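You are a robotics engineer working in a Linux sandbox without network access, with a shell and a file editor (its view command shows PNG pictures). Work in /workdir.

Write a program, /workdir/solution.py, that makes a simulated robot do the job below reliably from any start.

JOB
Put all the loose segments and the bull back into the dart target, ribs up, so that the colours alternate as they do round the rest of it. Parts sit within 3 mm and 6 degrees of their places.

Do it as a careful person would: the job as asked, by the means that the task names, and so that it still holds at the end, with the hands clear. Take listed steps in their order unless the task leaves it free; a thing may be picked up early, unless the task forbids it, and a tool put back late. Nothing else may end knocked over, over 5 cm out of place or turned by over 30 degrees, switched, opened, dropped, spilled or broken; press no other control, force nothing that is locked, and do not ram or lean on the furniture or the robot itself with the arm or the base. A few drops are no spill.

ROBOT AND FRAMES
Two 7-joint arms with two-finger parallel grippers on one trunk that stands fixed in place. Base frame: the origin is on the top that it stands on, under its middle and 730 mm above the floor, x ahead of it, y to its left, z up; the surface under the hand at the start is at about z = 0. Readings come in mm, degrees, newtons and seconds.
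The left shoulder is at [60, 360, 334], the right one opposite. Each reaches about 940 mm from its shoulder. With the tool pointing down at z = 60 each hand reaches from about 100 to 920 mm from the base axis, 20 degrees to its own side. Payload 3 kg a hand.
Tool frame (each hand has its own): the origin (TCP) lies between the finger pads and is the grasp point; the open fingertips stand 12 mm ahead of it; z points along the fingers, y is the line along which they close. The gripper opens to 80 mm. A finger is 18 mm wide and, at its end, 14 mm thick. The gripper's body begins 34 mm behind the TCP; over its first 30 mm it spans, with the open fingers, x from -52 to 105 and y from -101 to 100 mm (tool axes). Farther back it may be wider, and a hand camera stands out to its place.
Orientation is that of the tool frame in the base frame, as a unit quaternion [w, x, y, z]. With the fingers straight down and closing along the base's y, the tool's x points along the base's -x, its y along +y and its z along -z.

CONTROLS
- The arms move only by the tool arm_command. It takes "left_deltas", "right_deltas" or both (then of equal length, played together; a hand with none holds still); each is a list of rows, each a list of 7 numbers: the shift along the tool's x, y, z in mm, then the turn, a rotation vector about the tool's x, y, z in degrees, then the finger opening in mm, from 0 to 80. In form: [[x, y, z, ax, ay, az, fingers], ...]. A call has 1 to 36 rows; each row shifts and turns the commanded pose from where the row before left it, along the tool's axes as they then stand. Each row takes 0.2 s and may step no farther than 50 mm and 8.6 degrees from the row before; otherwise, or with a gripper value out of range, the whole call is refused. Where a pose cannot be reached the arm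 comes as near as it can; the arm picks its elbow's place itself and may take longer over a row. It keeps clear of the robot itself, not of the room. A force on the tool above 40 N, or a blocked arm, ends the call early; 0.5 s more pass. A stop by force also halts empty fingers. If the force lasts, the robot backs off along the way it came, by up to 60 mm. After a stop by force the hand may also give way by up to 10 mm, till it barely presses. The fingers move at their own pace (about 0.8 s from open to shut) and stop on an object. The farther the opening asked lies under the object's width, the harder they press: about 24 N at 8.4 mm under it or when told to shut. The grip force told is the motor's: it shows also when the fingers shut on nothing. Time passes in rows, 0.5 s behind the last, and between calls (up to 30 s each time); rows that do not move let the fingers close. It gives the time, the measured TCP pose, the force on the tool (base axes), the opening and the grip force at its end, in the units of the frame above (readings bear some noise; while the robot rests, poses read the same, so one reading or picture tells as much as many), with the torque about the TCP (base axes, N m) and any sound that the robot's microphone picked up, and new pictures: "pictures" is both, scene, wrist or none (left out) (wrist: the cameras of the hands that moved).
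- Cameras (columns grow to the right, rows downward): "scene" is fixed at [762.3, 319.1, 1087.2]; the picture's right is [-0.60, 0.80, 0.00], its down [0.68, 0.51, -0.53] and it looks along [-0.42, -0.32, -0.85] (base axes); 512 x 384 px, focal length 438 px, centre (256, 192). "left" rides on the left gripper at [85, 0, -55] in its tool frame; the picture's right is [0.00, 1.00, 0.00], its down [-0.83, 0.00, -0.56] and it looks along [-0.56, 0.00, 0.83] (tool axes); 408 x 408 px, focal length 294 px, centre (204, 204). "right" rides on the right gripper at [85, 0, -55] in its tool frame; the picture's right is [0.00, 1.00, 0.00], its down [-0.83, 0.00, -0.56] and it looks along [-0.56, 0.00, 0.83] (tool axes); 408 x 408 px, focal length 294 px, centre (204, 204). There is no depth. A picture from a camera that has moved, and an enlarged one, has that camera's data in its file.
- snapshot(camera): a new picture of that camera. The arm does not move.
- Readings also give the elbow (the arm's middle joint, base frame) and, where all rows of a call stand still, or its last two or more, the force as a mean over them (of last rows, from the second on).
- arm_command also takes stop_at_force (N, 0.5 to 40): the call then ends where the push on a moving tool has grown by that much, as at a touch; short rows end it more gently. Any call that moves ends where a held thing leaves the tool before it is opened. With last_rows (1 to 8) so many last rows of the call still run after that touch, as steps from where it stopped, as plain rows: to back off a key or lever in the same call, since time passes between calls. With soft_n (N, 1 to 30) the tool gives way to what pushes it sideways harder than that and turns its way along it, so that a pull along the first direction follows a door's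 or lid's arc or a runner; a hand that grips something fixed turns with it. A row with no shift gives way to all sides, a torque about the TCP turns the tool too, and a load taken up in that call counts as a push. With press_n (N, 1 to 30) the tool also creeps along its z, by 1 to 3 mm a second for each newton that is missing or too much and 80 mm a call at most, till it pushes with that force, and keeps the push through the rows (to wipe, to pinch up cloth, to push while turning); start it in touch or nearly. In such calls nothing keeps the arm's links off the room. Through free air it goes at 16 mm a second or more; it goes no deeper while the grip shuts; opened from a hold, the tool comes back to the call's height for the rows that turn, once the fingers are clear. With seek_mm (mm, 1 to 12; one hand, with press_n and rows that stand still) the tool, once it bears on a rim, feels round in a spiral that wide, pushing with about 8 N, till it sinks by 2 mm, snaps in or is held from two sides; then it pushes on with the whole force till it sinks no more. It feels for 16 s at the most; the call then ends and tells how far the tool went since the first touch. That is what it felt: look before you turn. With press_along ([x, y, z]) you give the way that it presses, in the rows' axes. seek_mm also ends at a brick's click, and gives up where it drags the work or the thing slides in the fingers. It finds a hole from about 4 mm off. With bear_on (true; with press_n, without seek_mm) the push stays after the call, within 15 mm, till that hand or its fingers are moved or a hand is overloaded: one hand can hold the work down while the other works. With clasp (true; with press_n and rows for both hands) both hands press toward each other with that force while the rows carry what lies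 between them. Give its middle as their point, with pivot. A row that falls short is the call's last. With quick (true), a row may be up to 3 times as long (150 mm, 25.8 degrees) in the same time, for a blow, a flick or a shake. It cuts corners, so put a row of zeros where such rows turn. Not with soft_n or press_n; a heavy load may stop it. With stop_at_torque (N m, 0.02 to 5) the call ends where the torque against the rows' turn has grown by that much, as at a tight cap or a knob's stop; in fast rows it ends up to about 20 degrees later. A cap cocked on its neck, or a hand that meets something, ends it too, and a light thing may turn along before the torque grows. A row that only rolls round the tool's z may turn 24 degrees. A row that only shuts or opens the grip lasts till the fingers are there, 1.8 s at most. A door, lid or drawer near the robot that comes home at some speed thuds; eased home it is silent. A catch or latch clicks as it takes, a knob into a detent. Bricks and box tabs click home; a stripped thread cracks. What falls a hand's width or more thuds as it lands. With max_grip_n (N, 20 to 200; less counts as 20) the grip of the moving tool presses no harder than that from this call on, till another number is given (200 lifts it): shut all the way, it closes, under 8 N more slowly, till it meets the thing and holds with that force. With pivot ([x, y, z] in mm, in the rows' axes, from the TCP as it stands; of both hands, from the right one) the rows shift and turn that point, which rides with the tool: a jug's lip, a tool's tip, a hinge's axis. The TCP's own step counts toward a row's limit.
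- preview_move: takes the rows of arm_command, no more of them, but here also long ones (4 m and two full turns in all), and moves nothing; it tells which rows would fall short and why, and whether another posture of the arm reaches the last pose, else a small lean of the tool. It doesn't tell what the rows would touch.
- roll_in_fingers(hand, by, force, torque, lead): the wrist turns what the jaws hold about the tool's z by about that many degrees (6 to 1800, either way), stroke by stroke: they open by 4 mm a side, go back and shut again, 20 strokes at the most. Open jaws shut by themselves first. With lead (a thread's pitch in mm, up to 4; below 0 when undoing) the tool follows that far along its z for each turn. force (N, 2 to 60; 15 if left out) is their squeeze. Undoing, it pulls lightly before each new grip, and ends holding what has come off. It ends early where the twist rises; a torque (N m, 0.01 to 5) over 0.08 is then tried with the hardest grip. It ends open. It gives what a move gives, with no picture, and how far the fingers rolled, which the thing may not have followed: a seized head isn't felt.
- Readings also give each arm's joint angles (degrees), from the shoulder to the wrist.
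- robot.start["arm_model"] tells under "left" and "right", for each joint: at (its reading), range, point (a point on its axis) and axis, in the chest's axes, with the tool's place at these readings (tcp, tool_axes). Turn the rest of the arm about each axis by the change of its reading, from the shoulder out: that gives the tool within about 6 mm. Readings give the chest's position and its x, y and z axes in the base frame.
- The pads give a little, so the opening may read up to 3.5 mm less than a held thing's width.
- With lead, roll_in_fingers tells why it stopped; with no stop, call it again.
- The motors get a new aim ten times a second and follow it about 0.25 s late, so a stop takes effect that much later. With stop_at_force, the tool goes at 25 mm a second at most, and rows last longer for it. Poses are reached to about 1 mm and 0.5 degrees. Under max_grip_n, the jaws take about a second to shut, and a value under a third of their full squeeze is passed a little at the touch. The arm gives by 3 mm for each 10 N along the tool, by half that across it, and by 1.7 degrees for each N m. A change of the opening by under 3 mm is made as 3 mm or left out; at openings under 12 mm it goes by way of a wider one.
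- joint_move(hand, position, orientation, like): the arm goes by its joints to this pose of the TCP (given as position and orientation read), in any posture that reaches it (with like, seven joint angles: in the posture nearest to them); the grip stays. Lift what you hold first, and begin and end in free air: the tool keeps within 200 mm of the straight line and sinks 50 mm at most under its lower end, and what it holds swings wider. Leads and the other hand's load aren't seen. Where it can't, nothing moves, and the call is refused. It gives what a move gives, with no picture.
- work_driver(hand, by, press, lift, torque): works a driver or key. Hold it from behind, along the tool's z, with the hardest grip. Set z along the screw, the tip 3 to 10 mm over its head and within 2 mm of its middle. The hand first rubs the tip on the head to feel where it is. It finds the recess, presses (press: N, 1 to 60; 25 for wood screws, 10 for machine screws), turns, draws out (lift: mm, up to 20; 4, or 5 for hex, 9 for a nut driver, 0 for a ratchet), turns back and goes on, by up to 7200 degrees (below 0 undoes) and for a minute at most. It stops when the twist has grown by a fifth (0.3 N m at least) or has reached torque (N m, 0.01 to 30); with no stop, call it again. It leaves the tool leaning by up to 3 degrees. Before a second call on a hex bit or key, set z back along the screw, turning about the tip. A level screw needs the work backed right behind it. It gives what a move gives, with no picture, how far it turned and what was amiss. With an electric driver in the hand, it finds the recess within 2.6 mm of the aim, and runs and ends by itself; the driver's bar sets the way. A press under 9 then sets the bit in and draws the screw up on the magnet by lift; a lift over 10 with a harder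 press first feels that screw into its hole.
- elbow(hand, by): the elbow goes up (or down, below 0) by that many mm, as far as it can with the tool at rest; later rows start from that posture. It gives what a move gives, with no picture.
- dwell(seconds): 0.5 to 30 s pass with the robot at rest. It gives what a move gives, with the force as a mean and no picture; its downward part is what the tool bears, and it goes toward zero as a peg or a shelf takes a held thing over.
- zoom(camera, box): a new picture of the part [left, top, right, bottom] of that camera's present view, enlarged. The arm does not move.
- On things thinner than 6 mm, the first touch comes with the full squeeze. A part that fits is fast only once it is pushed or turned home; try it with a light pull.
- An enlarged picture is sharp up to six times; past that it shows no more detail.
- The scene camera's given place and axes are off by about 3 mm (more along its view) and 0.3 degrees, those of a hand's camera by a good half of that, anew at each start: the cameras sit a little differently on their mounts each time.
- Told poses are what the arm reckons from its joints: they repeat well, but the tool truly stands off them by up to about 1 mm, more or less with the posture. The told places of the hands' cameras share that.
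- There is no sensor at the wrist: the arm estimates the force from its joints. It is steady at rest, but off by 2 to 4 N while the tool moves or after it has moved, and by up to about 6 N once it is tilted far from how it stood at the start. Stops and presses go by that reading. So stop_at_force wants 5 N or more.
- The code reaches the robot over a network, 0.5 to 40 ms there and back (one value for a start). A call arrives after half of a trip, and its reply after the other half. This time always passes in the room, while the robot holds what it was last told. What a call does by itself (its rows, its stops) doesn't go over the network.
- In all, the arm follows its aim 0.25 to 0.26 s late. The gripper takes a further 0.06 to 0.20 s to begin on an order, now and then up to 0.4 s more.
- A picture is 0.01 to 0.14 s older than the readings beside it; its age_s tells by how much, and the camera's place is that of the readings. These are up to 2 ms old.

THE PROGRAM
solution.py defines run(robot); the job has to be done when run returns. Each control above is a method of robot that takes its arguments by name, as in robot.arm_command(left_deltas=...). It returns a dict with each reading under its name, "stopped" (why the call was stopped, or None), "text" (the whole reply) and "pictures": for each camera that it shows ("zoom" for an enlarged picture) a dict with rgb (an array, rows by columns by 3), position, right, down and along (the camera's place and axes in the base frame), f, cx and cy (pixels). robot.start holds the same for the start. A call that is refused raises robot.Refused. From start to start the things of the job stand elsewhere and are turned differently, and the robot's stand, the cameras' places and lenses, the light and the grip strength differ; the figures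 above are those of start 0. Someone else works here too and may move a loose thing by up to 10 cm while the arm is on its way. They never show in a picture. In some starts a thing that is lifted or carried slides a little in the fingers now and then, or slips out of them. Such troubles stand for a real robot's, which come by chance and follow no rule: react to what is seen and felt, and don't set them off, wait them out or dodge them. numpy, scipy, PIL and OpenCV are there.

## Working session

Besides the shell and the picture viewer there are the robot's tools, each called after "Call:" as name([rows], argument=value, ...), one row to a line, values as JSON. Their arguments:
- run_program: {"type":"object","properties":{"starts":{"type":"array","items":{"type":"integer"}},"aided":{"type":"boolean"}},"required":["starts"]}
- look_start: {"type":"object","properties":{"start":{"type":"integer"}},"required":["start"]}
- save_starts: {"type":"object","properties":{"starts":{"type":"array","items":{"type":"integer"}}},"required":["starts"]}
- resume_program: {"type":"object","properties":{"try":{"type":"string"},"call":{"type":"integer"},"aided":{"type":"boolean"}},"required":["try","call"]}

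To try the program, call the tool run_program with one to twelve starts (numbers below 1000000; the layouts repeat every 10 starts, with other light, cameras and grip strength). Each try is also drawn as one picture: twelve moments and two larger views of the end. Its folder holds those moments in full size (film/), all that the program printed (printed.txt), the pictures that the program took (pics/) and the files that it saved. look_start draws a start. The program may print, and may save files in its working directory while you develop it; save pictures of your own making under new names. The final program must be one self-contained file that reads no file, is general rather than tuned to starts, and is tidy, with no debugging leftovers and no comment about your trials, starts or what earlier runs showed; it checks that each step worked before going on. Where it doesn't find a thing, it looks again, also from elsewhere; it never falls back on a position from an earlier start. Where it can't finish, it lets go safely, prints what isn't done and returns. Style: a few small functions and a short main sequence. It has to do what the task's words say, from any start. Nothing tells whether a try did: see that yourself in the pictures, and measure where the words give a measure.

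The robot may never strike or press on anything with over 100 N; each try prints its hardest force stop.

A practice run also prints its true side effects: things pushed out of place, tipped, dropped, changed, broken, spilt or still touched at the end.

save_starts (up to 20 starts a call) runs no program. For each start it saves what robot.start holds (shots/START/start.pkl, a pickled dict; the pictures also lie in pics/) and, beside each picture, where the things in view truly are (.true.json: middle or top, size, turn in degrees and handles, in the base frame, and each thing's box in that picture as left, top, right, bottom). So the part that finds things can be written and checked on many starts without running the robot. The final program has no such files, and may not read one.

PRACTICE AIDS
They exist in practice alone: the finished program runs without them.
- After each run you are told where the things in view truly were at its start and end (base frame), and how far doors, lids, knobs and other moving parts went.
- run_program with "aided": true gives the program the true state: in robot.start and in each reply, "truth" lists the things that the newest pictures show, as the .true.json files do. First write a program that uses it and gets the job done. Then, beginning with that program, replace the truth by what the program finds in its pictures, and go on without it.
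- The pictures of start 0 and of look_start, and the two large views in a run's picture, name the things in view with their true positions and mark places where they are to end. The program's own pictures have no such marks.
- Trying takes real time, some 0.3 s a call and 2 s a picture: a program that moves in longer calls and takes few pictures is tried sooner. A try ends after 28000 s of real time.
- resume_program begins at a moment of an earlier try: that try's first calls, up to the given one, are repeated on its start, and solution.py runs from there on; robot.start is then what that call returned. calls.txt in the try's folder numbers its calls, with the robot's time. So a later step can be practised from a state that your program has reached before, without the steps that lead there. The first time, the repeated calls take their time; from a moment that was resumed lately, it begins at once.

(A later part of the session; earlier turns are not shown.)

View /workdir/pics/a.png

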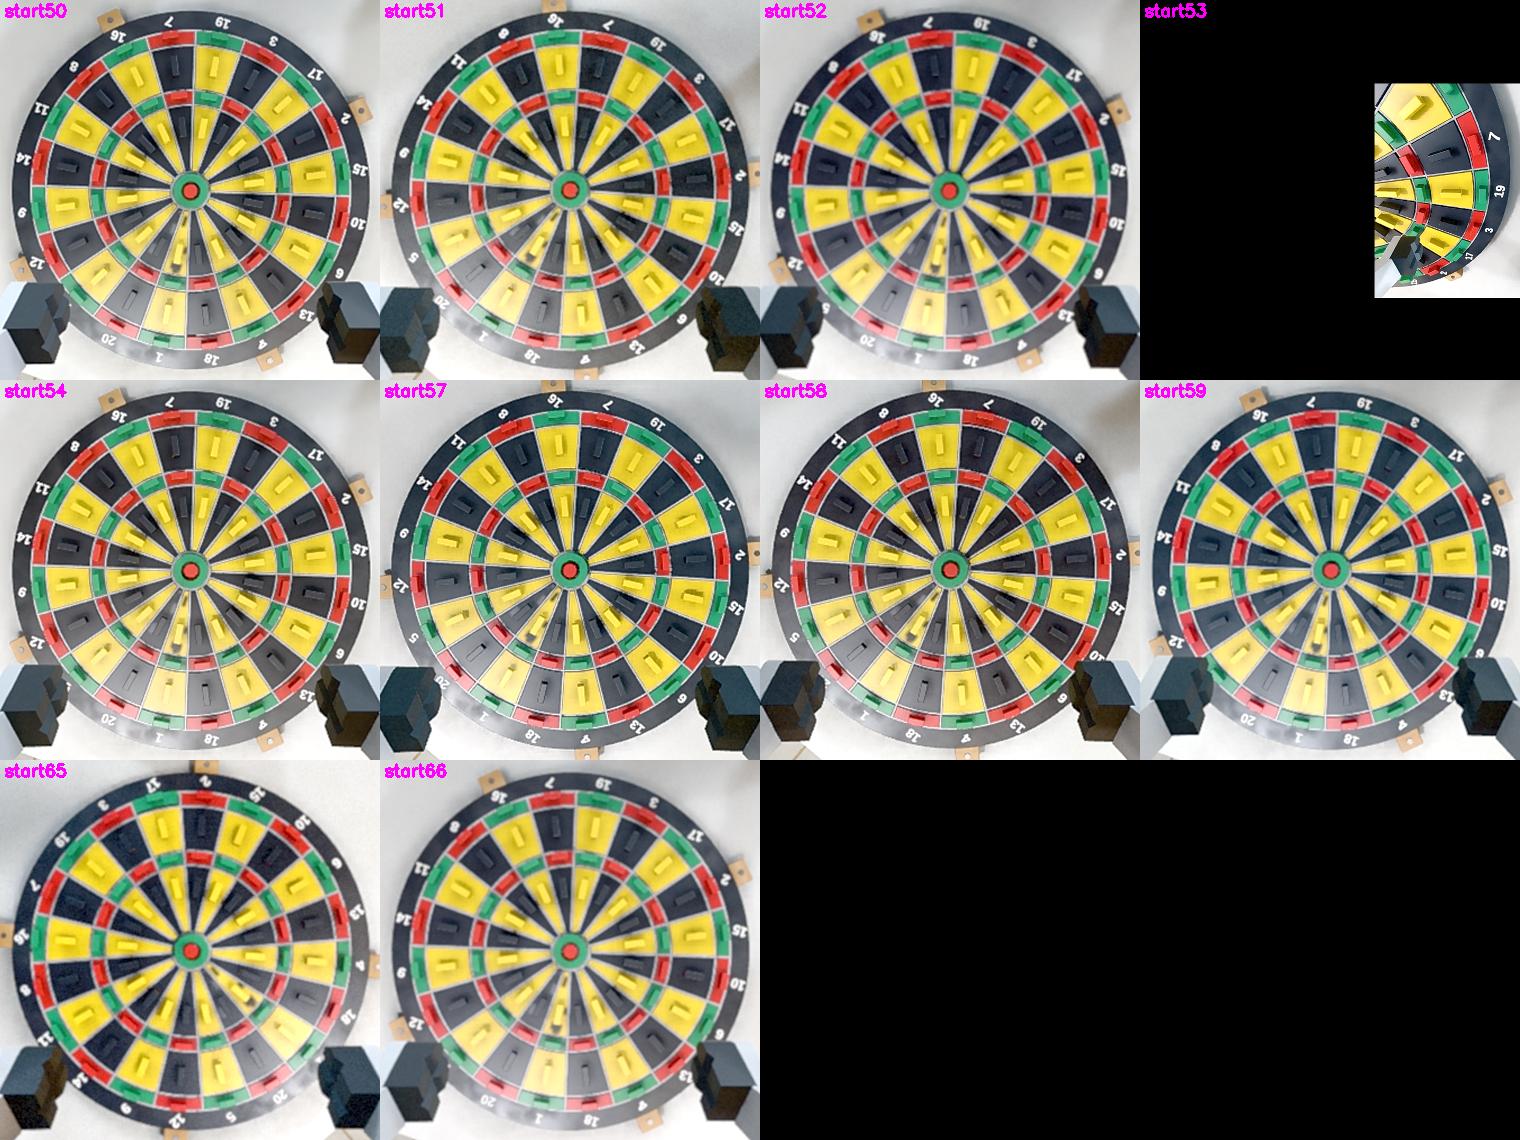

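```bash
cd /workdir; ls; ls src dev; cat build.sh; wc -l src/*
```

```text
build.sh
dev
lib0.py
lib1.py
mont.py
montage.py
pics
runs
shots
solution.py
src
start0
dev:
bias.py
bias2.py
boardfit.py
boardfit2.py
closeid.py
coarse.py
common.py
crops.py
debug.py
digest.py
finals.py
footfit.py
held.pkl
heldtest.py
inspects.pkl
kin.py
loc.py
locshow.py
loctest.py
mkheld.py
mkroutes.py
overlay.py
pads.py
pads2.py
plan.py
pockets.py
pole.py
pole2.py
probe.py
r2.py
reach.py
reach2.py
routes.py
routes1.pkl
routes2.pkl
routes3.pkl
routes4.pkl
scenes.pkl
scenes.py
shape.py
show.py
sightings.py
sightings_026.pkl
sightings_027.pkl
src_v1
src_v2
src_v3
src_v4
src_v5
survey.py
t.py
tight.py
votes.py

src:
a_base.py
b_chain.py
c_arm.py
d_shapes.py
e_vision.py
f_plan.py
g_job.py
#!/bin/bash
cd /workdir; if [ "$1" = final ]; then cat src/*.py > solution.py; else cat src/*.py dev/debug.py > solution.py; echo "$1" >> solution.py; fi; python -c "import ast;ast.parse(open('/workdir/solution.py').read())"; wc -l solution.py
   83 src/a_base.py
  122 src/b_chain.py
  194 src/c_arm.py
  193 src/d_shapes.py
  354 src/e_vision.py
  159 src/f_plan.py
  310 src/g_job.py
 1415 total
```

```bash
cd /workdir; cat src/g_job.py
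```

```text
# ---------------------------------------------------------------- the job

LOOKOUTS = np.array([(x, side * y, 0) for side in (1, -1) for x, y in ((150, 580), (460, 540), (460, 170), (150, 150))])
ALL_ROUND = ((0, 0, 200), (120, 0, 150), (0, 120, 150), (-120, 0, 150), (0, -120, 150))
ORDER = (WIDE, NARROW, LONG, RING, SHORT, PLUG)     # large cells are filled first, so that nothing can fall into them


class Job:
    """What is known of the board, its cells and the loose things, and the steps that fill the cells."""

    def __init__(self, robot):
        self.robot, self.arms = robot, (Arm(robot, "left"), Arm(robot, "right"))
        self.arms[0].other, self.arms[1].other = self.arms[::-1]
        self.board, self.last = None, None
        self.cells, self.filled, self.fixed, self.things, self.spots = [], [], [], [], []

    def park(self):
        for arm in sorted(self.arms, key=lambda arm: abs(arm.pose[1, 3])):
            arm.park()

    def known(self, but=None):
        return [thing for thing in self.fixed + self.filled + self.things if thing is not but]

    def book(self, part):
        """Counts a cell as filled if the part is in it."""
        for cell in [cell for cell in self.cells if cell.like(part) and norm(cell.middle - part.middle) < 2]:
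            self.cells.remove(cell)
            self.filled.append(cell)
            self.things = [thing for thing in self.things if thing is not part]

    # ---- finding things

    def peer(self, point, offset):
        """A picture of a point by whichever arm gets there, or None."""
        for arm in self.arms[::1 if point[1] > 0 else -1]:
            with suppress(Trouble):
                return arm.peer(point, offset)
        return None

    def find_board(self):
        guess = rough_board(View(self.robot.snapshot(camera="scene")["pictures"]["scene"]))[0]
        for point in [guess[:3, 3], *LOOKOUTS]:
            for _ in range(2):
                view = self.peer(point, (0, 0, 470))
                pose, strength = rough_board(view) if view else (None, 0)
                if strength < 1500:
                    break
                if apart(pose, shift(*point)) < 30:
                    pose, found = fit_board(view, pose, 4)
                    if found > 0.3:
                        self.board = standing(*pose[:2, 3], 0, heading(pose))
                        return self.read_board(view)
                point = pose[:3, 3]
        raise Trouble("the target wasn't found")

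    def read_board(self, view):
        """An empty cell looks black, so a black one is taken to be empty along with the coloured ones of its sector."""
        for sector in sectors(self.board):
            bare = all(looks_empty(view, cell) for cell in sector if cell.colour in ("red", "green"))
            for cell in sector:
                empty = bare and (cell.colour == "black" or looks_empty(view, cell))
                (self.cells if empty else self.fixed).append(cell)
        self.observe(view)

    def observe(self, view):
        """Adds what a view shows on the table to what is known; of two sightings the clearer one counts."""
        for seen in things_on_table(view, self.board) if view else []:
            known = [thing for thing in self.things if thing.colour == seen.colour and norm(thing.middle - seen.middle) < 22]
            if not known:
                self.things.append(seen)
            elif seen.score > known[0].score:
                known[0].shape, known[0].pose, known[0].score = seen.shape, seen.pose, seen.score

    def wanted(self):
        """The known parts that fit an empty cell."""
        return [thing for thing in self.things if any(map(thing.like, self.cells)) and thing.tries < 12]

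    def missing(self):
        """The parts that empty cells need and that aren't among the known things."""
        return [Thing(cell.shape, cell.colour, cell.pose) for index, cell in enumerate(self.cells)
                if sum(map(cell.like, self.cells[:index + 1])) > sum(map(cell.like, self.things))]

    def survey(self):
        for x, y in ((0, 0), (70, 90), (70, -90)):
            for point in LOOKOUTS + [x, y, 0] if self.missing() else []:
                self.observe(self.peer(point, (x, y, 430)))

    def inspect(self, part, point):
        """Looks at a place from all round. If the part is there, it's added to the known things."""
        views = [view for view in (self.peer(point, offset) for offset in ALL_ROUND) if view]
        images = [evidence(view, part.colour, self.board, self.known()) for view in views]
        if len(views) < 2:
            return False
        pose, score = locate(views, images, Relief(self.board, self.known(), 0), part.shape, point)
        middle = np.c_[moved(pose, part.shape.middle[None]), 0]
        if score < 0.35 or min(gap(middle, arm.foot) for arm in self.arms) < 15:
            return False
        part.pose, part.score = pose, np.inf
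        x, y, z = part.middle - [0, 0, part.shape.middle[2]]
        level = abs(pose[2, 2]) if part.shape.round else pose[2, 2]
        if z < 4 and level > 0.95:
            part.pose = standing(x, y, 0, heading(pose)) @ shift(*-part.shape.middle[:2])
        self.things.append(part)
        if level > 0.998:
            self.book(part)
        return True

    def search(self, part):
        """Looks for a part, however it lies: first near where it was, then, if a cell lacks it, everywhere.

        Things of its colour that fit no empty cell are forgotten, since one of them may be the part, mistaken.
        """
        self.things = [thing for thing in self.things
                       if thing is not part and (thing.colour != part.colour or any(map(thing.like, self.cells)))]
        last, tried = np.r_[part.middle[:2], 22], []
        for point in [last, self.board[:3, 3], *LOOKOUTS] if any(map(part.like, self.missing())) else [last]:
            view = self.peer(point, (0, 0, 330 if point is last else 450))
            pixels = blobs(view, evidence(view, part.colour, self.board, self.known()), 22) if view else []
            leads = sorted((view.ground(pixel, 22) for pixel in pixels), key=lambda lead: norm(lead - point))
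            for lead in [lead for lead in leads if norm(lead - point) < 130][:1] + [last] if point is last else leads[:3]:
                if all(norm(lead - other) > 35 for other in tried):
                    tried.append(lead)
                    if self.inspect(part, lead):
                        return

    def recheck(self, view, part):
        """Whether a close view bears out a standing part. If not, it's named anew or looked for."""
        seen = identify(view, part.colour, view.project(part.middle))
        if seen and seen.score > 0.5 and not seen.like(part):
            part.shape, part.pose = seen.shape, seen.pose
        elif refit(view, part) or np.isinf(part.score):
            return True
        else:
            self.search(part)
        return False

    def check_board(self):
        view = self.peer(self.board[:3, 3], (0, 0, 430))
        for cell in [cell for cell in self.filled if view and cell.colour != "black" and looks_empty(view, cell)]:
            self.filled.remove(cell)
            self.cells.append(cell)

    # ---- choosing the next move

    def plan(self, part, margin):
        turns = range(0, 360, 45) if part.shape.round else [0]
        cells = [Thing(cell.shape, cell.colour, cell.pose @ turn(z=yaw)) for cell in self.cells if cell.like(part) for yaw in turns]
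        reliefs = Relief(self.board, self.known(), margin), Relief(self.board, self.known(but=part), 4)
        move = direct_move(self.arms, part, cells, reliefs[0]) if part.stands else None
        if move and move.cost < FAIR:
            return move
        spots = [spot for spot in self.spots + [part.middle[:2]] if norm(spot - self.board[:2, 3]) > RIM + 50
                 and all(norm(spot - thing.middle[:2]) > 65 for thing in self.known(but=part))]
        return cheapest([move, relay_move(self.arms, part, cells, reliefs, spots)])

    def next_move(self):
        """Stays with the part in hand. Awkward ones are put off, since the others may make room for them."""
        def urgency(part):
            from_robot = norm(part.middle - [0, np.clip(part.middle[1], -360, 360), 0])
            return part is not self.last, part.put_off, ORDER.index(part.shape), -from_robot

        for part in 2 * sorted(self.wanted(), key=urgency):
            move = self.plan(part, 4) or self.plan(part, 2)
            if move and (move.cost < FAIR or part.put_off or not part.stands):
                self.last, part.tries = part, part.tries + 1
                return move
            part.put_off += 1
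        return None

    # ---- the steps of a move

    def approach(self, move):
        """Brings the hand over the part, looks at it, and tells whether the move still suits it."""
        arm, part, grasp, planned = move.arm, move.part, move.grasp, move.part.pose
        arm.open_wide(move.postures[0], grasp.opening)
        arm.travel(move.postures[0], UP @ planned @ grasp.take)
        if part.stands and not self.recheck(arm.view(), part):
            return False
        turned = norm(turn_of(inv(planned) @ part.pose))
        if turned < 3 and apart(planned, part.pose) < 1.5:
            return True
        return turned < 15 and np.isfinite(reach(arm, [part], [grasp], "take", Relief(self.board, self.known(), 1))[0]).all()

    def pick(self, move):
        arm, part, grasp = move.arm, move.part, move.grasp
        goal = part.pose @ grasp.take
        if not arm.slide(UP @ goal, grasp.opening):
            raise Trouble("the hand doesn't get over the part")
        arm.touch(goal)
        if norm(arm.pose[:3, 3] - goal[:3, 3]) > 4:
            raise Trouble("the fingers don't get down to the part")
        arm.grip(0)
        if not max(4, grasp.width - 12) < arm.width < grasp.width + 6:
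            raise Trouble("the fingers don't hold the part")
        if not part.stands and not arm.touch(shift(z=9) @ arm.aim):
            raise Trouble("what the fingers hold doesn't come loose")
        arm.load = moved(inv(grasp.hold), np.vstack(part.shape.corners))
        self.things.remove(part)
        if part.stands:
            self.spots.append(part.middle[:2])
        arm.slide(UP @ goal)
        if arm.pose[2, 3] - goal[2, 3] < LIFT - 6:
            raise Trouble("the part wasn't lifted")

    def look_at_held(self, arm, part, held):
        """The part's pose in the tool's frame, and a view of what lies beyond it."""
        view = arm.view()
        held = in_hand(view, evidence(view, part.colour, self.board, self.known()), part.shape, arm.pose, held)
        for corners in part.shape.corners:
            view.paint(view.free, moved(arm.pose @ held, corners), 0, grow=5)
        return held, view

    def insert(self, move):
        """Lowers the held part into its cell, as the hand's camera sees the two, and gives that place."""
        arm = move.arm
        held, _ = self.look_at_held(arm, move.part, inv(move.grasp.hold))
        arm.travel(move.postures[1], UP @ move.goal.pose @ move.grasp.put)
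        for _ in range(2):
            held, view = self.look_at_held(arm, move.part, held)
            board, found = fit_board(view, self.board, 6)
            place = board @ inv(self.board) @ move.goal.pose
            goal = place @ inv(held)
            if found < 0.25 or not arm.slide(shift(z=30) @ goal):
                raise Trouble("the part can't be set over its cell")
            arm.touch(goal, step=1)
            if 2 < arm.pose[2, 3] - goal[2, 3] < BODY + 3:
                arm.seek()
            if arm.pose[2, 3] - goal[2, 3] < 4:
                return standing(*place[:2, 3], CELL_FLOOR, heading(place))
            arm.slide(shift(z=goal[2, 3] + LIFT - arm.pose[2, 3]) @ arm.pose)
        raise Trouble("the part doesn't go into its cell")

    def tamp(self, move, place):
        """Lets go of a part in its cell and presses on it with shut fingers, to feel whether it's home."""
        arm, on_top = move.arm, shift(z=9) @ place @ move.grasp.put
        move.part.pose = move.goal.pose
        arm.release(18)
        arm.slide(shift(z=9) @ on_top)
        arm.grip(0)
        arm.touch(shift(z=-6) @ on_top)
        if abs(arm.pose[2, 3] - on_top[2, 3]) > 2.2:
            raise Trouble("the part isn't home")
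        arm.slide(shift(z=LIFT - 9) @ on_top)
        self.book(move.part)

    def set_down(self, move):
        arm, part, goal = move.arm, move.part, move.goal.pose @ move.grasp.put
        arm.travel(move.postures[1], UP @ goal)
        arm.touch(shift(z=-3) @ goal)
        if norm(arm.pose[:3, 3] - goal[:3, 3]) > 15:
            raise Trouble("the part doesn't get down to the table")
        arm.release(LIFT, move.grasp.opening)
        arm.open_wide(arm.q, arm.opening)
        stood, part.pose, part.score = part.stands, move.goal.pose, 0
        self.things.append(part)
        if stood:
            self.recheck(arm.view(), part)
        else:
            self.search(part)

    def recover(self, move):
        """Takes a part that is still held back to where it lay, frees the hand, and looks where the part is now."""
        arm, part = move.arm, move.part
        with suppress(Trouble):
            if len(arm.load) and arm.width > 4:
                arm.slide(shift(z=max(0, LIFT - moved(arm.pose, arm.load)[:, 2].min())) @ arm.pose)
                arm.travel(move.postures[0], UP @ part.pose @ move.grasp.take)
        with suppress(Trouble):
            if len(arm.load) and arm.width > 4:
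                arm.touch(shift(z=-3 - moved(arm.pose, arm.load)[:, 2].min()) @ arm.pose)
        if len(arm.load):
            part.pose = arm.pose @ inv(move.grasp.hold)
        arm.release(np.clip(110 - arm.pose[2, 3], 0, 80))
        arm.open_wide(arm.q, arm.opening)
        self.search(part)

    def fill_cells(self):
        while move := self.next_move():
            axes = (move.part.pose @ move.grasp.take)[:3, :3]
            try:
                if self.approach(move):
                    self.pick(move)
                    if apart(move.goal.pose, self.board) > RIM:
                        self.set_down(move)
                    else:
                        self.tamp(move, self.insert(move))
            except Trouble as trouble:
                print(f"{move.part}: {trouble}")
                move.part.failed.append(axes)
                self.recover(move)


def run(robot):
    job = Job(robot)
    try:
        job.park()
        job.find_board()
        job.survey()
        for _ in range(3):
            job.fill_cells()
            job.check_board()
            if not job.cells:
                break
            for part in job.wanted() + job.missing():
                job.search(part)
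        job.park()
    except Trouble as trouble:
        print(trouble)
    for cell in job.cells:
        print("not done:", cell)
```

```bash
cd /workdir; cat src/a_base.py src/b_chain.py src/c_arm.py
```

```text
"""Puts the loose segments and the bull back into the dart target.

Lengths are in mm and angles in degrees. A pose is a 4 x 4 matrix, in the base frame unless said otherwise.
"""
from contextlib import suppress
from copy import copy
from dataclasses import dataclass, field

import cv2
import numpy as np
from numpy.linalg import inv, norm
from scipy.signal import fftconvolve
from scipy.spatial.transform import Rotation

RANDOM = np.random.default_rng(0)


# ---------------------------------------------------------------- poses

def shift(x=0.0, y=0.0, z=0.0):
    pose = np.tile(np.eye(4), (*np.broadcast(x, y, z).shape, 1, 1))
    pose[..., 0, 3], pose[..., 1, 3], pose[..., 2, 3] = x, y, z
    return pose


def turn(x=0.0, y=0.0, z=0.0):
    """The pose that turns by this rotation vector."""
    vectors = np.stack(np.broadcast_arrays(x, y, z), -1).astype(float)
    pose = shift(0 * vectors[..., 0])
    turns = Rotation.from_rotvec(vectors.reshape(-1, 3), degrees=True)
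    pose[..., :3, :3] = turns.as_matrix().reshape(*vectors.shape, 3)
    return pose


def turn_of(pose):
    return Rotation.from_matrix(pose[..., :3, :3]).as_rotvec(degrees=True)


def heading(pose):
    return np.degrees(np.arctan2(pose[..., 1, 0], pose[..., 0, 0]))


def standing(x, y, z, yaw):
    return shift(x, y, z) @ turn(z=yaw)


def pointing_down(yaw, lean):
    """A tool that points down, with its camera toward yaw, and leans its fingers that way."""
    return turn(z=yaw) @ turn(x=180) @ turn(y=lean)


def moved(pose, points):
    return points @ np.swapaxes(pose[..., :3, :3], -1, -2) + pose[..., None, :3, 3]


def unit(vectors):
    return vectors / (norm(vectors, axis=-1, keepdims=True) + 1e-12)


def angle(a, b):
    return np.degrees(np.arccos(np.clip((unit(a) * unit(b)).sum(-1), -1, 1)))


def apart(a, b):
    """The level distance between two poses."""
    return norm(a[:2, 3] - b[:2, 3])


def swept(profile, half_width, step):
    """Points on the surface that a line through these (x, z) covers as it goes along y."""
    line = np.vstack([np.linspace(a, b, int(norm(np.subtract(b, a)) / step) + 2) for a, b in zip(profile, profile[1:])])
    across = np.linspace(-half_width, half_width, int(2 * half_width / step) + 2)
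    return np.array([(x, y, z) for x, z in np.unique(line, axis=0) for y in across])


def gap(a, b):
    """The least distance between two sets of balls (x, y, z, radius)."""
    b = np.swapaxes(b, -1, -2)
    p, q = a[..., :3], b[..., :3, :]
    squares = (p * p).sum(-1, keepdims=True) + (q * q).sum(-2, keepdims=True) - 2 * p @ q
    return (np.sqrt(abs(squares)) - a[..., 3:] - b[..., 3:, :]).min((-1, -2))


# ---------------------------------------------------------------- the robot's shape

# Balls (x, y, z, radius) round a hand in the tool's frame, round the left arm's foot, and round the pole between the arms.
HAND = np.array([(0, y, z, 29) for y in (-75, -38, 0, 38, 75) for z in (-60, -88)] + [(0, y, -50, 17) for y in (-84, 84)]
                + [(x, y, z, 4) for x, z in ((-48, -49), (-48, -72), (101, -66), (101, -85)) for y in (-11, 11)]
                + [(80, 0, -70, 18), (50, 0, -75, 14), (-32, 0, -60, 18)]
                + [(0, y, -125, 28) for y in (-68, 68)] + [(0, 0, -z, 48) for z in (120, 160, 200, 245)], float)
FOOT = np.array([(x, -6, z, 62) for x in (4.5, -65) for z in range(15, 150, 26)]
                + [(0, 0, z, 57) for z in (185, 230, 280, 334)], float)
POLE = np.array([(0, 0, 15, 70), (0, 0, 45, 68)] + [(x, 0, 105, 33) for x in (-80, -45, -10, 25, 60)]
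                + [(16 - 0.2 * z, 0, z, 23) for z in range(150, 900, 30)], float)
FROM_ARMS, FROM_POLE, RESERVE = 41, 9, 2           # the robot keeps about so far from itself, less a reserve
ROOM = np.array([(-330, -830), (900, 900)])      # the arms keep between these corners
# Points on the side of the gripper's body and camera that may come near the table, and round the shut fingers.
UNDERSIDE = np.vstack([swept([(-24, -62), (-24, -36), (24, -36), (24, -62)], 100, 14), swept([(-52, -70), (-52, -45)], 14, 10),
                       swept([(45, -62), (75, -58), (95, -48.5), (105, -62), (105, -80)], 14, 7)])
FINGERS = np.array([(x, y, z) for x in (-9, 0, 9) for y in (-14, -7, -0.1, 0.1, 7, 14) for z in (12, 0, -12, -24)])
CAMERA, SIGHT = np.array([85, 0, -55]), unit(np.array([-0.56, 0, 0.83]))


def finger_points(opening):
    return FINGERS + np.multiply.outer(opening, np.sign(FINGERS) * [0, 0.5, 0])


def hand_balls(tools, opening):
    """The balls round the fingertips and the hand at these poses of the tool."""
    opening = np.broadcast_to(opening, len(tools))[:, None, None]
    tips = np.array([(0, -6, 5, 9), (0, 6, 5, 9)]) + opening * [(0, -0.5, 0, 0), (0, 0.5, 0, 0)]
    balls = np.concatenate([tips, np.tile(HAND, (len(tools), 1, 1))], 1)
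    return np.concatenate([moved(tools, balls[..., :3]), balls[..., 3:]], 2)


def crowding(room):
    return (np.clip(25 - room, 0, None) / 12) ** 2 + 3 * np.clip(-room, 0, None)


class Chain:
    """An arm's kinematics, and its shape as balls. Joint angles come in rows, one for each posture."""

    def __init__(self, start, name):
        model, chest = start["arm_model"][name], np.array(start["chest position"])
        self.at, self.limits = np.array(model["at"]), np.array(model["range"]).T
        self.limits[0, 3] = 30                     # the elbow is straight there
        self.points, self.axes = np.array(model["point"]) + chest, unit(np.array(model["axis"]))
        self.tool = shift(*(model["tcp"] + chest))
        self.tool[:3, :3] = Rotation.from_matrix(np.transpose(model["tool_axes"])).as_matrix()
        self.shoulder, self.mirror = self.points[0], self.axes[0, 2]
        self.foot = FOOT * [1, np.sign(self.shoulder[1]), 1, 1] + [*self.shoulder[:2], 0, 0]

    def forward(self, q):
        """The tool's poses, and each joint's point and axis."""
        angles = np.radians(np.atleast_2d(q) - self.at)[..., None, None]
        cross = np.cross(np.eye(3), self.axes[:, None])
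        steps = np.tile(np.eye(4), (len(angles), 7, 1, 1))
        steps[..., :3, :3] += np.sin(angles) * cross + (1 - np.cos(angles)) * (cross @ cross)
        steps[..., :3, 3:] = (np.eye(3) - steps[..., :3, :3]) @ self.points[..., None]
        for joint in range(1, 7):
            steps[:, joint] = steps[:, joint - 1] @ steps[:, joint]
        axes = (steps[..., :3, :3] @ self.axes[..., None])[..., 0]
        return steps[:, -1] @ self.tool, moved(steps, self.points[:, None])[:, :, 0], axes

    def inverse(self, poses, q):
        """The postures near q that reach the poses, and whether they do."""
        for _ in range(25):
            tool, points, axes = self.forward(q)
            miss = np.c_[(poses - tool)[..., :3, 3] / 300, np.radians(turn_of(poses @ inv(tool)))]
            rates = np.concatenate([np.cross(axes, tool[:, None, :3, 3] - points) / 300, axes], 2)
            square = np.swapaxes(rates, 1, 2) @ rates + 1e-3 * np.eye(6)
            step = np.degrees(rates @ np.linalg.solve(square, miss[..., None]))[..., 0]
            q = np.clip(q + step / np.maximum(1, abs(step).max(1, keepdims=True) / 25), *self.limits)
            if abs(step).max() < 0.01:
                break
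        return q, norm(miss, axis=1) < 0.003

    def guesses(self, poses, swing):
        """Rough postures for the poses, with the elbow swung out by that much."""
        wrist = poses[:, :3, 3] - 240 * poses[:, :3, 2] - self.shoulder
        q = np.tile([0.0, 10, swing, 130, 0, 40, 0], (len(poses), 1))
        q[:, 0] = self.mirror * np.degrees(np.arctan2(wrist[:, 1], wrist[:, 0])) - swing
        tool, _, axes = self.forward(q)
        roll, middle = np.sign(axes[:, 6, 2]) * (heading(poses) - heading(tool)), self.limits[:, 6].mean()
        q[:, 6] = (roll - middle + 180) % 360 - 180 + middle
        return q

    def balls(self, q, opening):
        """The balls round the upper arm, the elbow and forearm, the wrist, and the hand."""
        tool, points, axes = self.forward(q)
        shoulder, upper, elbow, wrist = np.swapaxes(points[:, 1:5], 0, 1)
        ahead, side = axes[:, 4] * self.mirror, axes[:, 5] * self.mirror
        links = ([(shoulder + k * axes[:, 1], 58) for k in (-72, 72)]
                 + [(shoulder + k * (upper - shoulder), 58) for k in (0.2, 0.4, 0.6)],
                 [(shoulder + 0.8 * (upper - shoulder), 58)] + [(elbow + k * axes[:, 3], 58) for k in (-55, 55)]
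                 + [(wrist - back * ahead + out * side, radius) for back, out, radius in
                    ((330, 0, 58), (270, 0, 58), (215, 20, 50), (160, 60, 36), (110, 75, 34), (60, 80, 38))],
                 [(wrist + 78 * side, 52), (wrist, 54)])
        links = [np.stack([np.c_[at, np.full(len(at), radius)] for at, radius in link], 1) for link in links]
        return *links, hand_balls(tool, opening)

    def clearance(self, q, opening, other):
        """The room to spare from the arm itself, the other arm's balls, the pole and the surroundings."""
        upper, fore, wrist, hand = self.balls(q, opening)
        far = np.concatenate([wrist, hand], 1)
        outer = np.concatenate([fore, far], 1)
        whole = np.concatenate([upper, outer], 1)
        inside = np.minimum(whole[..., :2] - ROOM[0], ROOM[1] - whole[..., :2]) - whole[..., 3:]
        return np.min([gap(whole, other) - FROM_ARMS, gap(outer, self.foot) - FROM_ARMS, gap(whole, POLE) - FROM_POLE,
                       gap(far, upper) - FROM_ARMS, gap(hand[:, :-4], fore) - 10, inside.min((1, 2)),
                       (fore[..., 2] - fore[..., 3]).min(1) - 60, (wrist[..., 2] - wrist[..., 3]).min(1) - 60], 0)

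    def behind(self, q):
        """Whether the wrist is behind the gap beside the pole, which it gets through only with the arm folded up."""
        x, y, _ = self.forward(q.reshape(-1, 7))[1][:, 4].T
        return ((x < 0) & (abs(y) < abs(self.shoulder[1]))).reshape(q.shape[:-1])

    def strain(self, q, opening, other):
        """How awkward the postures are; infinite where they are of no use."""
        slack = np.minimum(q - self.limits[0], self.limits[1] - q)
        room = self.clearance(q, opening, other)
        strain = crowding(slack).sum(1) + crowding(room) + ((q[:, [2, 4]] / 70) ** 2).sum(1)
        return np.where((slack.min(1) > 5.5) & (room > -RESERVE), strain, np.inf)


# ---------------------------------------------------------------- moving an arm

PARKED, FOLDED = np.array([(28.0, -55, -45, 135, -35, 90, 20), (108, -50, 26, 149, -5, 120, 10)])
OVER_ALL = 46                                      # nothing on the table or the board stands as high as this


class Trouble(Exception):
    """A step didn't work."""


class Arm(Chain):
    """An arm of the robot. `aim` is its commanded pose, `pose` the measured one."""

    def __init__(self, robot, name):
        super().__init__(robot.start, name)
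        self.robot, self.name, self.other = robot, name, None
        self.opening, self.load, self.mounts = 80, np.empty((0, 3)), []
        self.note(robot.start)
        self.aim = self.pose

    def note(self, reply):
        self.q, self.width = np.array(reply[self.name + "_joint angles"]), reply[self.name + "_grip_width"]
        self.pose = shift(*reply[self.name + "_position"])
        self.pose[:3, :3] = Rotation.from_quat(np.roll(reply[self.name + "_orientation"], -1)).as_matrix()

    def call(self, control, goal, **arguments):
        """Runs a control and tells whether the tool got to the goal."""
        try:
            reply = getattr(self.robot, control)(**arguments)
        except self.robot.Refused as refusal:
            raise Trouble(f"{control} was refused: {refusal}") from None
        self.note(reply)
        miss = inv(goal) @ self.pose
        arrived = not reply["stopped"] and norm(miss[:3, 3]) < 3 and norm(turn_of(miss)) < 2
        self.aim = goal if arrived else self.pose
        if len(self.load) and self.width < 4:
            raise Trouble("the part slipped out")
        return arrived

    def slide(self, goal, opening=None, step=25, **options):
        """Moves the tool along a straight line."""
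        self.opening = self.opening if opening is None else opening
        way = inv(self.aim) @ goal
        count = min(36, int(max(norm(way[:3, 3]) / step, norm(turn_of(way)) / 6)) + 1)
        poses = [shift(*k * way[:3, 3]) @ turn(*k * turn_of(way)) for k in np.linspace(0, 1, count + 1)]
        steps = inv(poses[:-1]) @ poses[1:]
        rows = np.c_[steps[:, :3, 3], turn_of(steps), np.full(count, self.opening)].tolist()
        return self.call("arm_command", goal, **{self.name + "_deltas": rows}, **options)

    def touch(self, goal, step=3):
        """Moves slowly, and no farther than to a touch. The force is noisy, so a stop has to come twice to count."""
        for _ in range(5):
            before = self.pose
            arrived = self.slide(goal, step=step, stop_at_force=5)
            if arrived or norm((self.pose - before)[:3, 3]) < 1.5:
                break
        return arrived

    def seek(self):
        """Presses downward and feels round till what the fingers hold sinks."""
        self.call("arm_command", self.aim, **{self.name + "_deltas": [[0] * 6 + [self.opening]] * 3}, press_n=6,
                  seek_mm=4, press_along=(-self.pose[2, :3]).tolist())
        self.aim = self.pose

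    def grip(self, opening):
        """Sets the fingers, and waits till they are there or rest on something."""
        expected = opening
        for _ in range(4 if opening != self.opening else 0):
            self.slide(self.aim, opening)
            if abs(self.width - expected) < 1.5:
                break
            expected = self.width

    def release(self, rise, opening=14):
        self.load = self.load[:0]
        self.grip(min(80, max(self.width + 7, opening)))
        self.slide(shift(z=rise) @ self.pose)

    def open_wide(self, q, otherwise):
        """Opens the fingers all the way if the robot's own body leaves room for that in this posture."""
        self.grip(80 if self.clearance(q, 80, self.other.body(PARKED))[0] > 0 else otherwise)

    def body(self, q):
        return np.vstack([link[0] for link in self.balls(q, 80)] + [self.foot])

    def lowest(self, tools):
        """The height of the lowest point of the hand and its load at these poses."""
        return moved(tools, np.vstack([UNDERSIDE, finger_points(self.opening), self.load]))[..., 2].min(-1)

    def postures(self, poses, opening=80, lift=0):
        """For each pose the least strain to work there, and the posture for it `lift` higher up."""
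        other, count, swings = self.other.body(PARKED), len(poses), (0, -45, 45, -90, 90)
        q = np.vstack([self.guesses(poses, swing) for swing in swings])
        strain, poses, opening = np.zeros(len(q)), np.tile(poses, (len(swings), 1, 1)), np.resize(opening, len(q))
        for height in sorted({0, lift}):
            alive = np.isfinite(strain)
            if alive.any():
                q[alive], reached = self.inverse(shift(z=height) @ poses[alive], q[alive])
                worst = np.maximum(strain[alive], self.strain(q[alive], opening[alive], other))
                strain[alive] = np.where(reached, worst, np.inf)
        best = strain.reshape(-1, count).argmin(0) * count + np.arange(count)
        return strain[best], q[best]

    def levelled(self, q, ends, shares, rise=0):
        """The postures near q whose tool has the height and lean that lie at these shares between two poses."""
        tool = self.forward(q)[0]
        wanted = ends[0, 2] + shares[:, None] * (ends[1, 2] - ends[0, 2])
        up = unit(wanted[:, :3])
        turns = unit(np.cross(up, tool[:, 2, :3])) * angle(up, tool[:, 2, :3])[:, None]
        tool[:, :3, :3] = tool[:, :3, :3] @ Rotation.from_rotvec(turns, degrees=True).as_matrix()
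        tool[:, 2, 3] = wanted[:, 3] + rise
        return self.inverse(tool, q)[0]

    def leg(self, start, end):
        """Postures that lead from one posture to another without touching anything, or None."""
        ends, other = self.forward([start, end])[0], self.other.body(self.other.q)
        low = self.lowest(ends).min()
        floor = min(low - 3, (low + OVER_ALL) / 2)
        least = min(0, self.clearance([start, end], self.opening, other).min() - 1)
        for count in (1, 2, 3, 5):
            shares = np.linspace(0, 1, count + 1)
            stops = self.levelled(start + shares[:, None] * (end - start), ends, shares)
            stops[0], stops[-1] = start, end
            q = np.vstack([np.linspace(a, b, int(abs(b - a).max() / 4) + 3) for a, b in zip(stops, stops[1:])])
            tool = self.forward(q)[0]
            leaning = angle(tool[:, None, 2, :3], ends[:, 2, :3]).sum(1)
            steady = tool[:, 2, 3].max() < ends[:, 2, 3].max() + 15 and leaning.max() < leaning[0] + 16
            if (self.lowest(tool).min() > floor and (steady or not len(self.load))
                    and self.clearance(q, self.opening, other).min() > least):
                return list(stops[1:])
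        return None

    def route(self, start, goal):
        """The direct way between two postures or, failing that, one by way of a posture farther and farther off it."""
        direct, ends = self.leg(start, goal), self.forward([start, goal])[0]
        if direct:
            return direct
        for spread in np.linspace(8, 60, 200):
            middle = np.clip((start + goal) / 2 + RANDOM.normal(0, spread, (1, 7)), *self.limits)
            middle = self.levelled(middle, ends, np.array([0.5]), RANDOM.uniform(0, 4 * spread))
            if np.isfinite(self.strain(middle, self.opening, self.other.body(self.other.q))[0]):
                first = self.leg(start, middle[0])
                second = first and self.leg(middle[0], goal)
                if second:
                    return first + second
        raise Trouble(f"the {self.name} arm finds no clear way")

    def travel(self, q, pose=None):
        """Goes to a posture by the joints, after parking the other arm. Short stages keep to the way that was checked."""
        if q is not PARKED:
            self.other.park()
        stops = [self.q]
        for goal in [q] if self.behind(q) == self.behind(self.q) else [FOLDED, q]:
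            stops += self.route(stops[-1], goal)
        for stop in np.vstack([np.linspace(a, b, int(abs(b - a)[:6].max() / 35) + 2)[1:] for a, b in zip(stops, stops[1:])]):
            goal = pose if pose is not None and np.array_equal(stop, q) else self.forward(stop)[0][0]
            if not self.call("joint_move", goal, hand=self.name, position=goal[:3, 3].tolist(), like=stop.tolist(),
                             orientation=np.roll(Rotation.from_matrix(goal[:3, :3]).as_quat(), 1).tolist()):
                raise Trouble(f"the {self.name} arm was stopped on its way")

    def park(self):
        if abs(self.q - PARKED).max() > 8:
            self.travel(PARKED)

    def view(self):
        """A picture by the hand's camera, whose true place on the hand is told by where it sees the finger pads."""
        view = View(self.robot.snapshot(camera=self.name)["pictures"][self.name])
        if self.width > 79.5:
            pads, found = fit(view, lambda *_: PADS, self.pose, (3, 3, 3, 0.2, 0.2, 0.2), 4, signed=True)
            if found > 0.7 or not self.mounts:
                self.mounts.append(inv(pads) @ view.camera)
        if self.mounts:
            view.place(self.pose @ np.median(self.mounts, 0))
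        view.hide_fingers(self.pose, self.width)
        return view

    def peer(self, point, offset):
        """Takes a picture of a point from about that far off it."""
        poses = np.array([pointing_down(yaw, lean) for yaw in range(0, 360, 20) for lean in range(-6, 75, 10)])
        poses = shift(*point) @ poses @ shift(*-(CAMERA + norm(offset) * SIGHT))
        askew = angle(poses[:, :3, :3] @ SIGHT, -np.array(offset))
        fitting = (askew < 22) & (self.lowest(poses) > OVER_ALL + 30)
        poses = poses[fitting]
        strain, q = self.postures(poses)
        best = np.argmin(strain + askew[fitting] / 6)
        if not np.isfinite(strain[best]):
            raise Trouble(f"the {self.name} camera can't get there")
        self.travel(q[best], poses[best])
        self.grip(80)
        view = self.view()
        view.hide_balls(np.vstack([self.foot, self.other.foot, POLE]))
        return view
```

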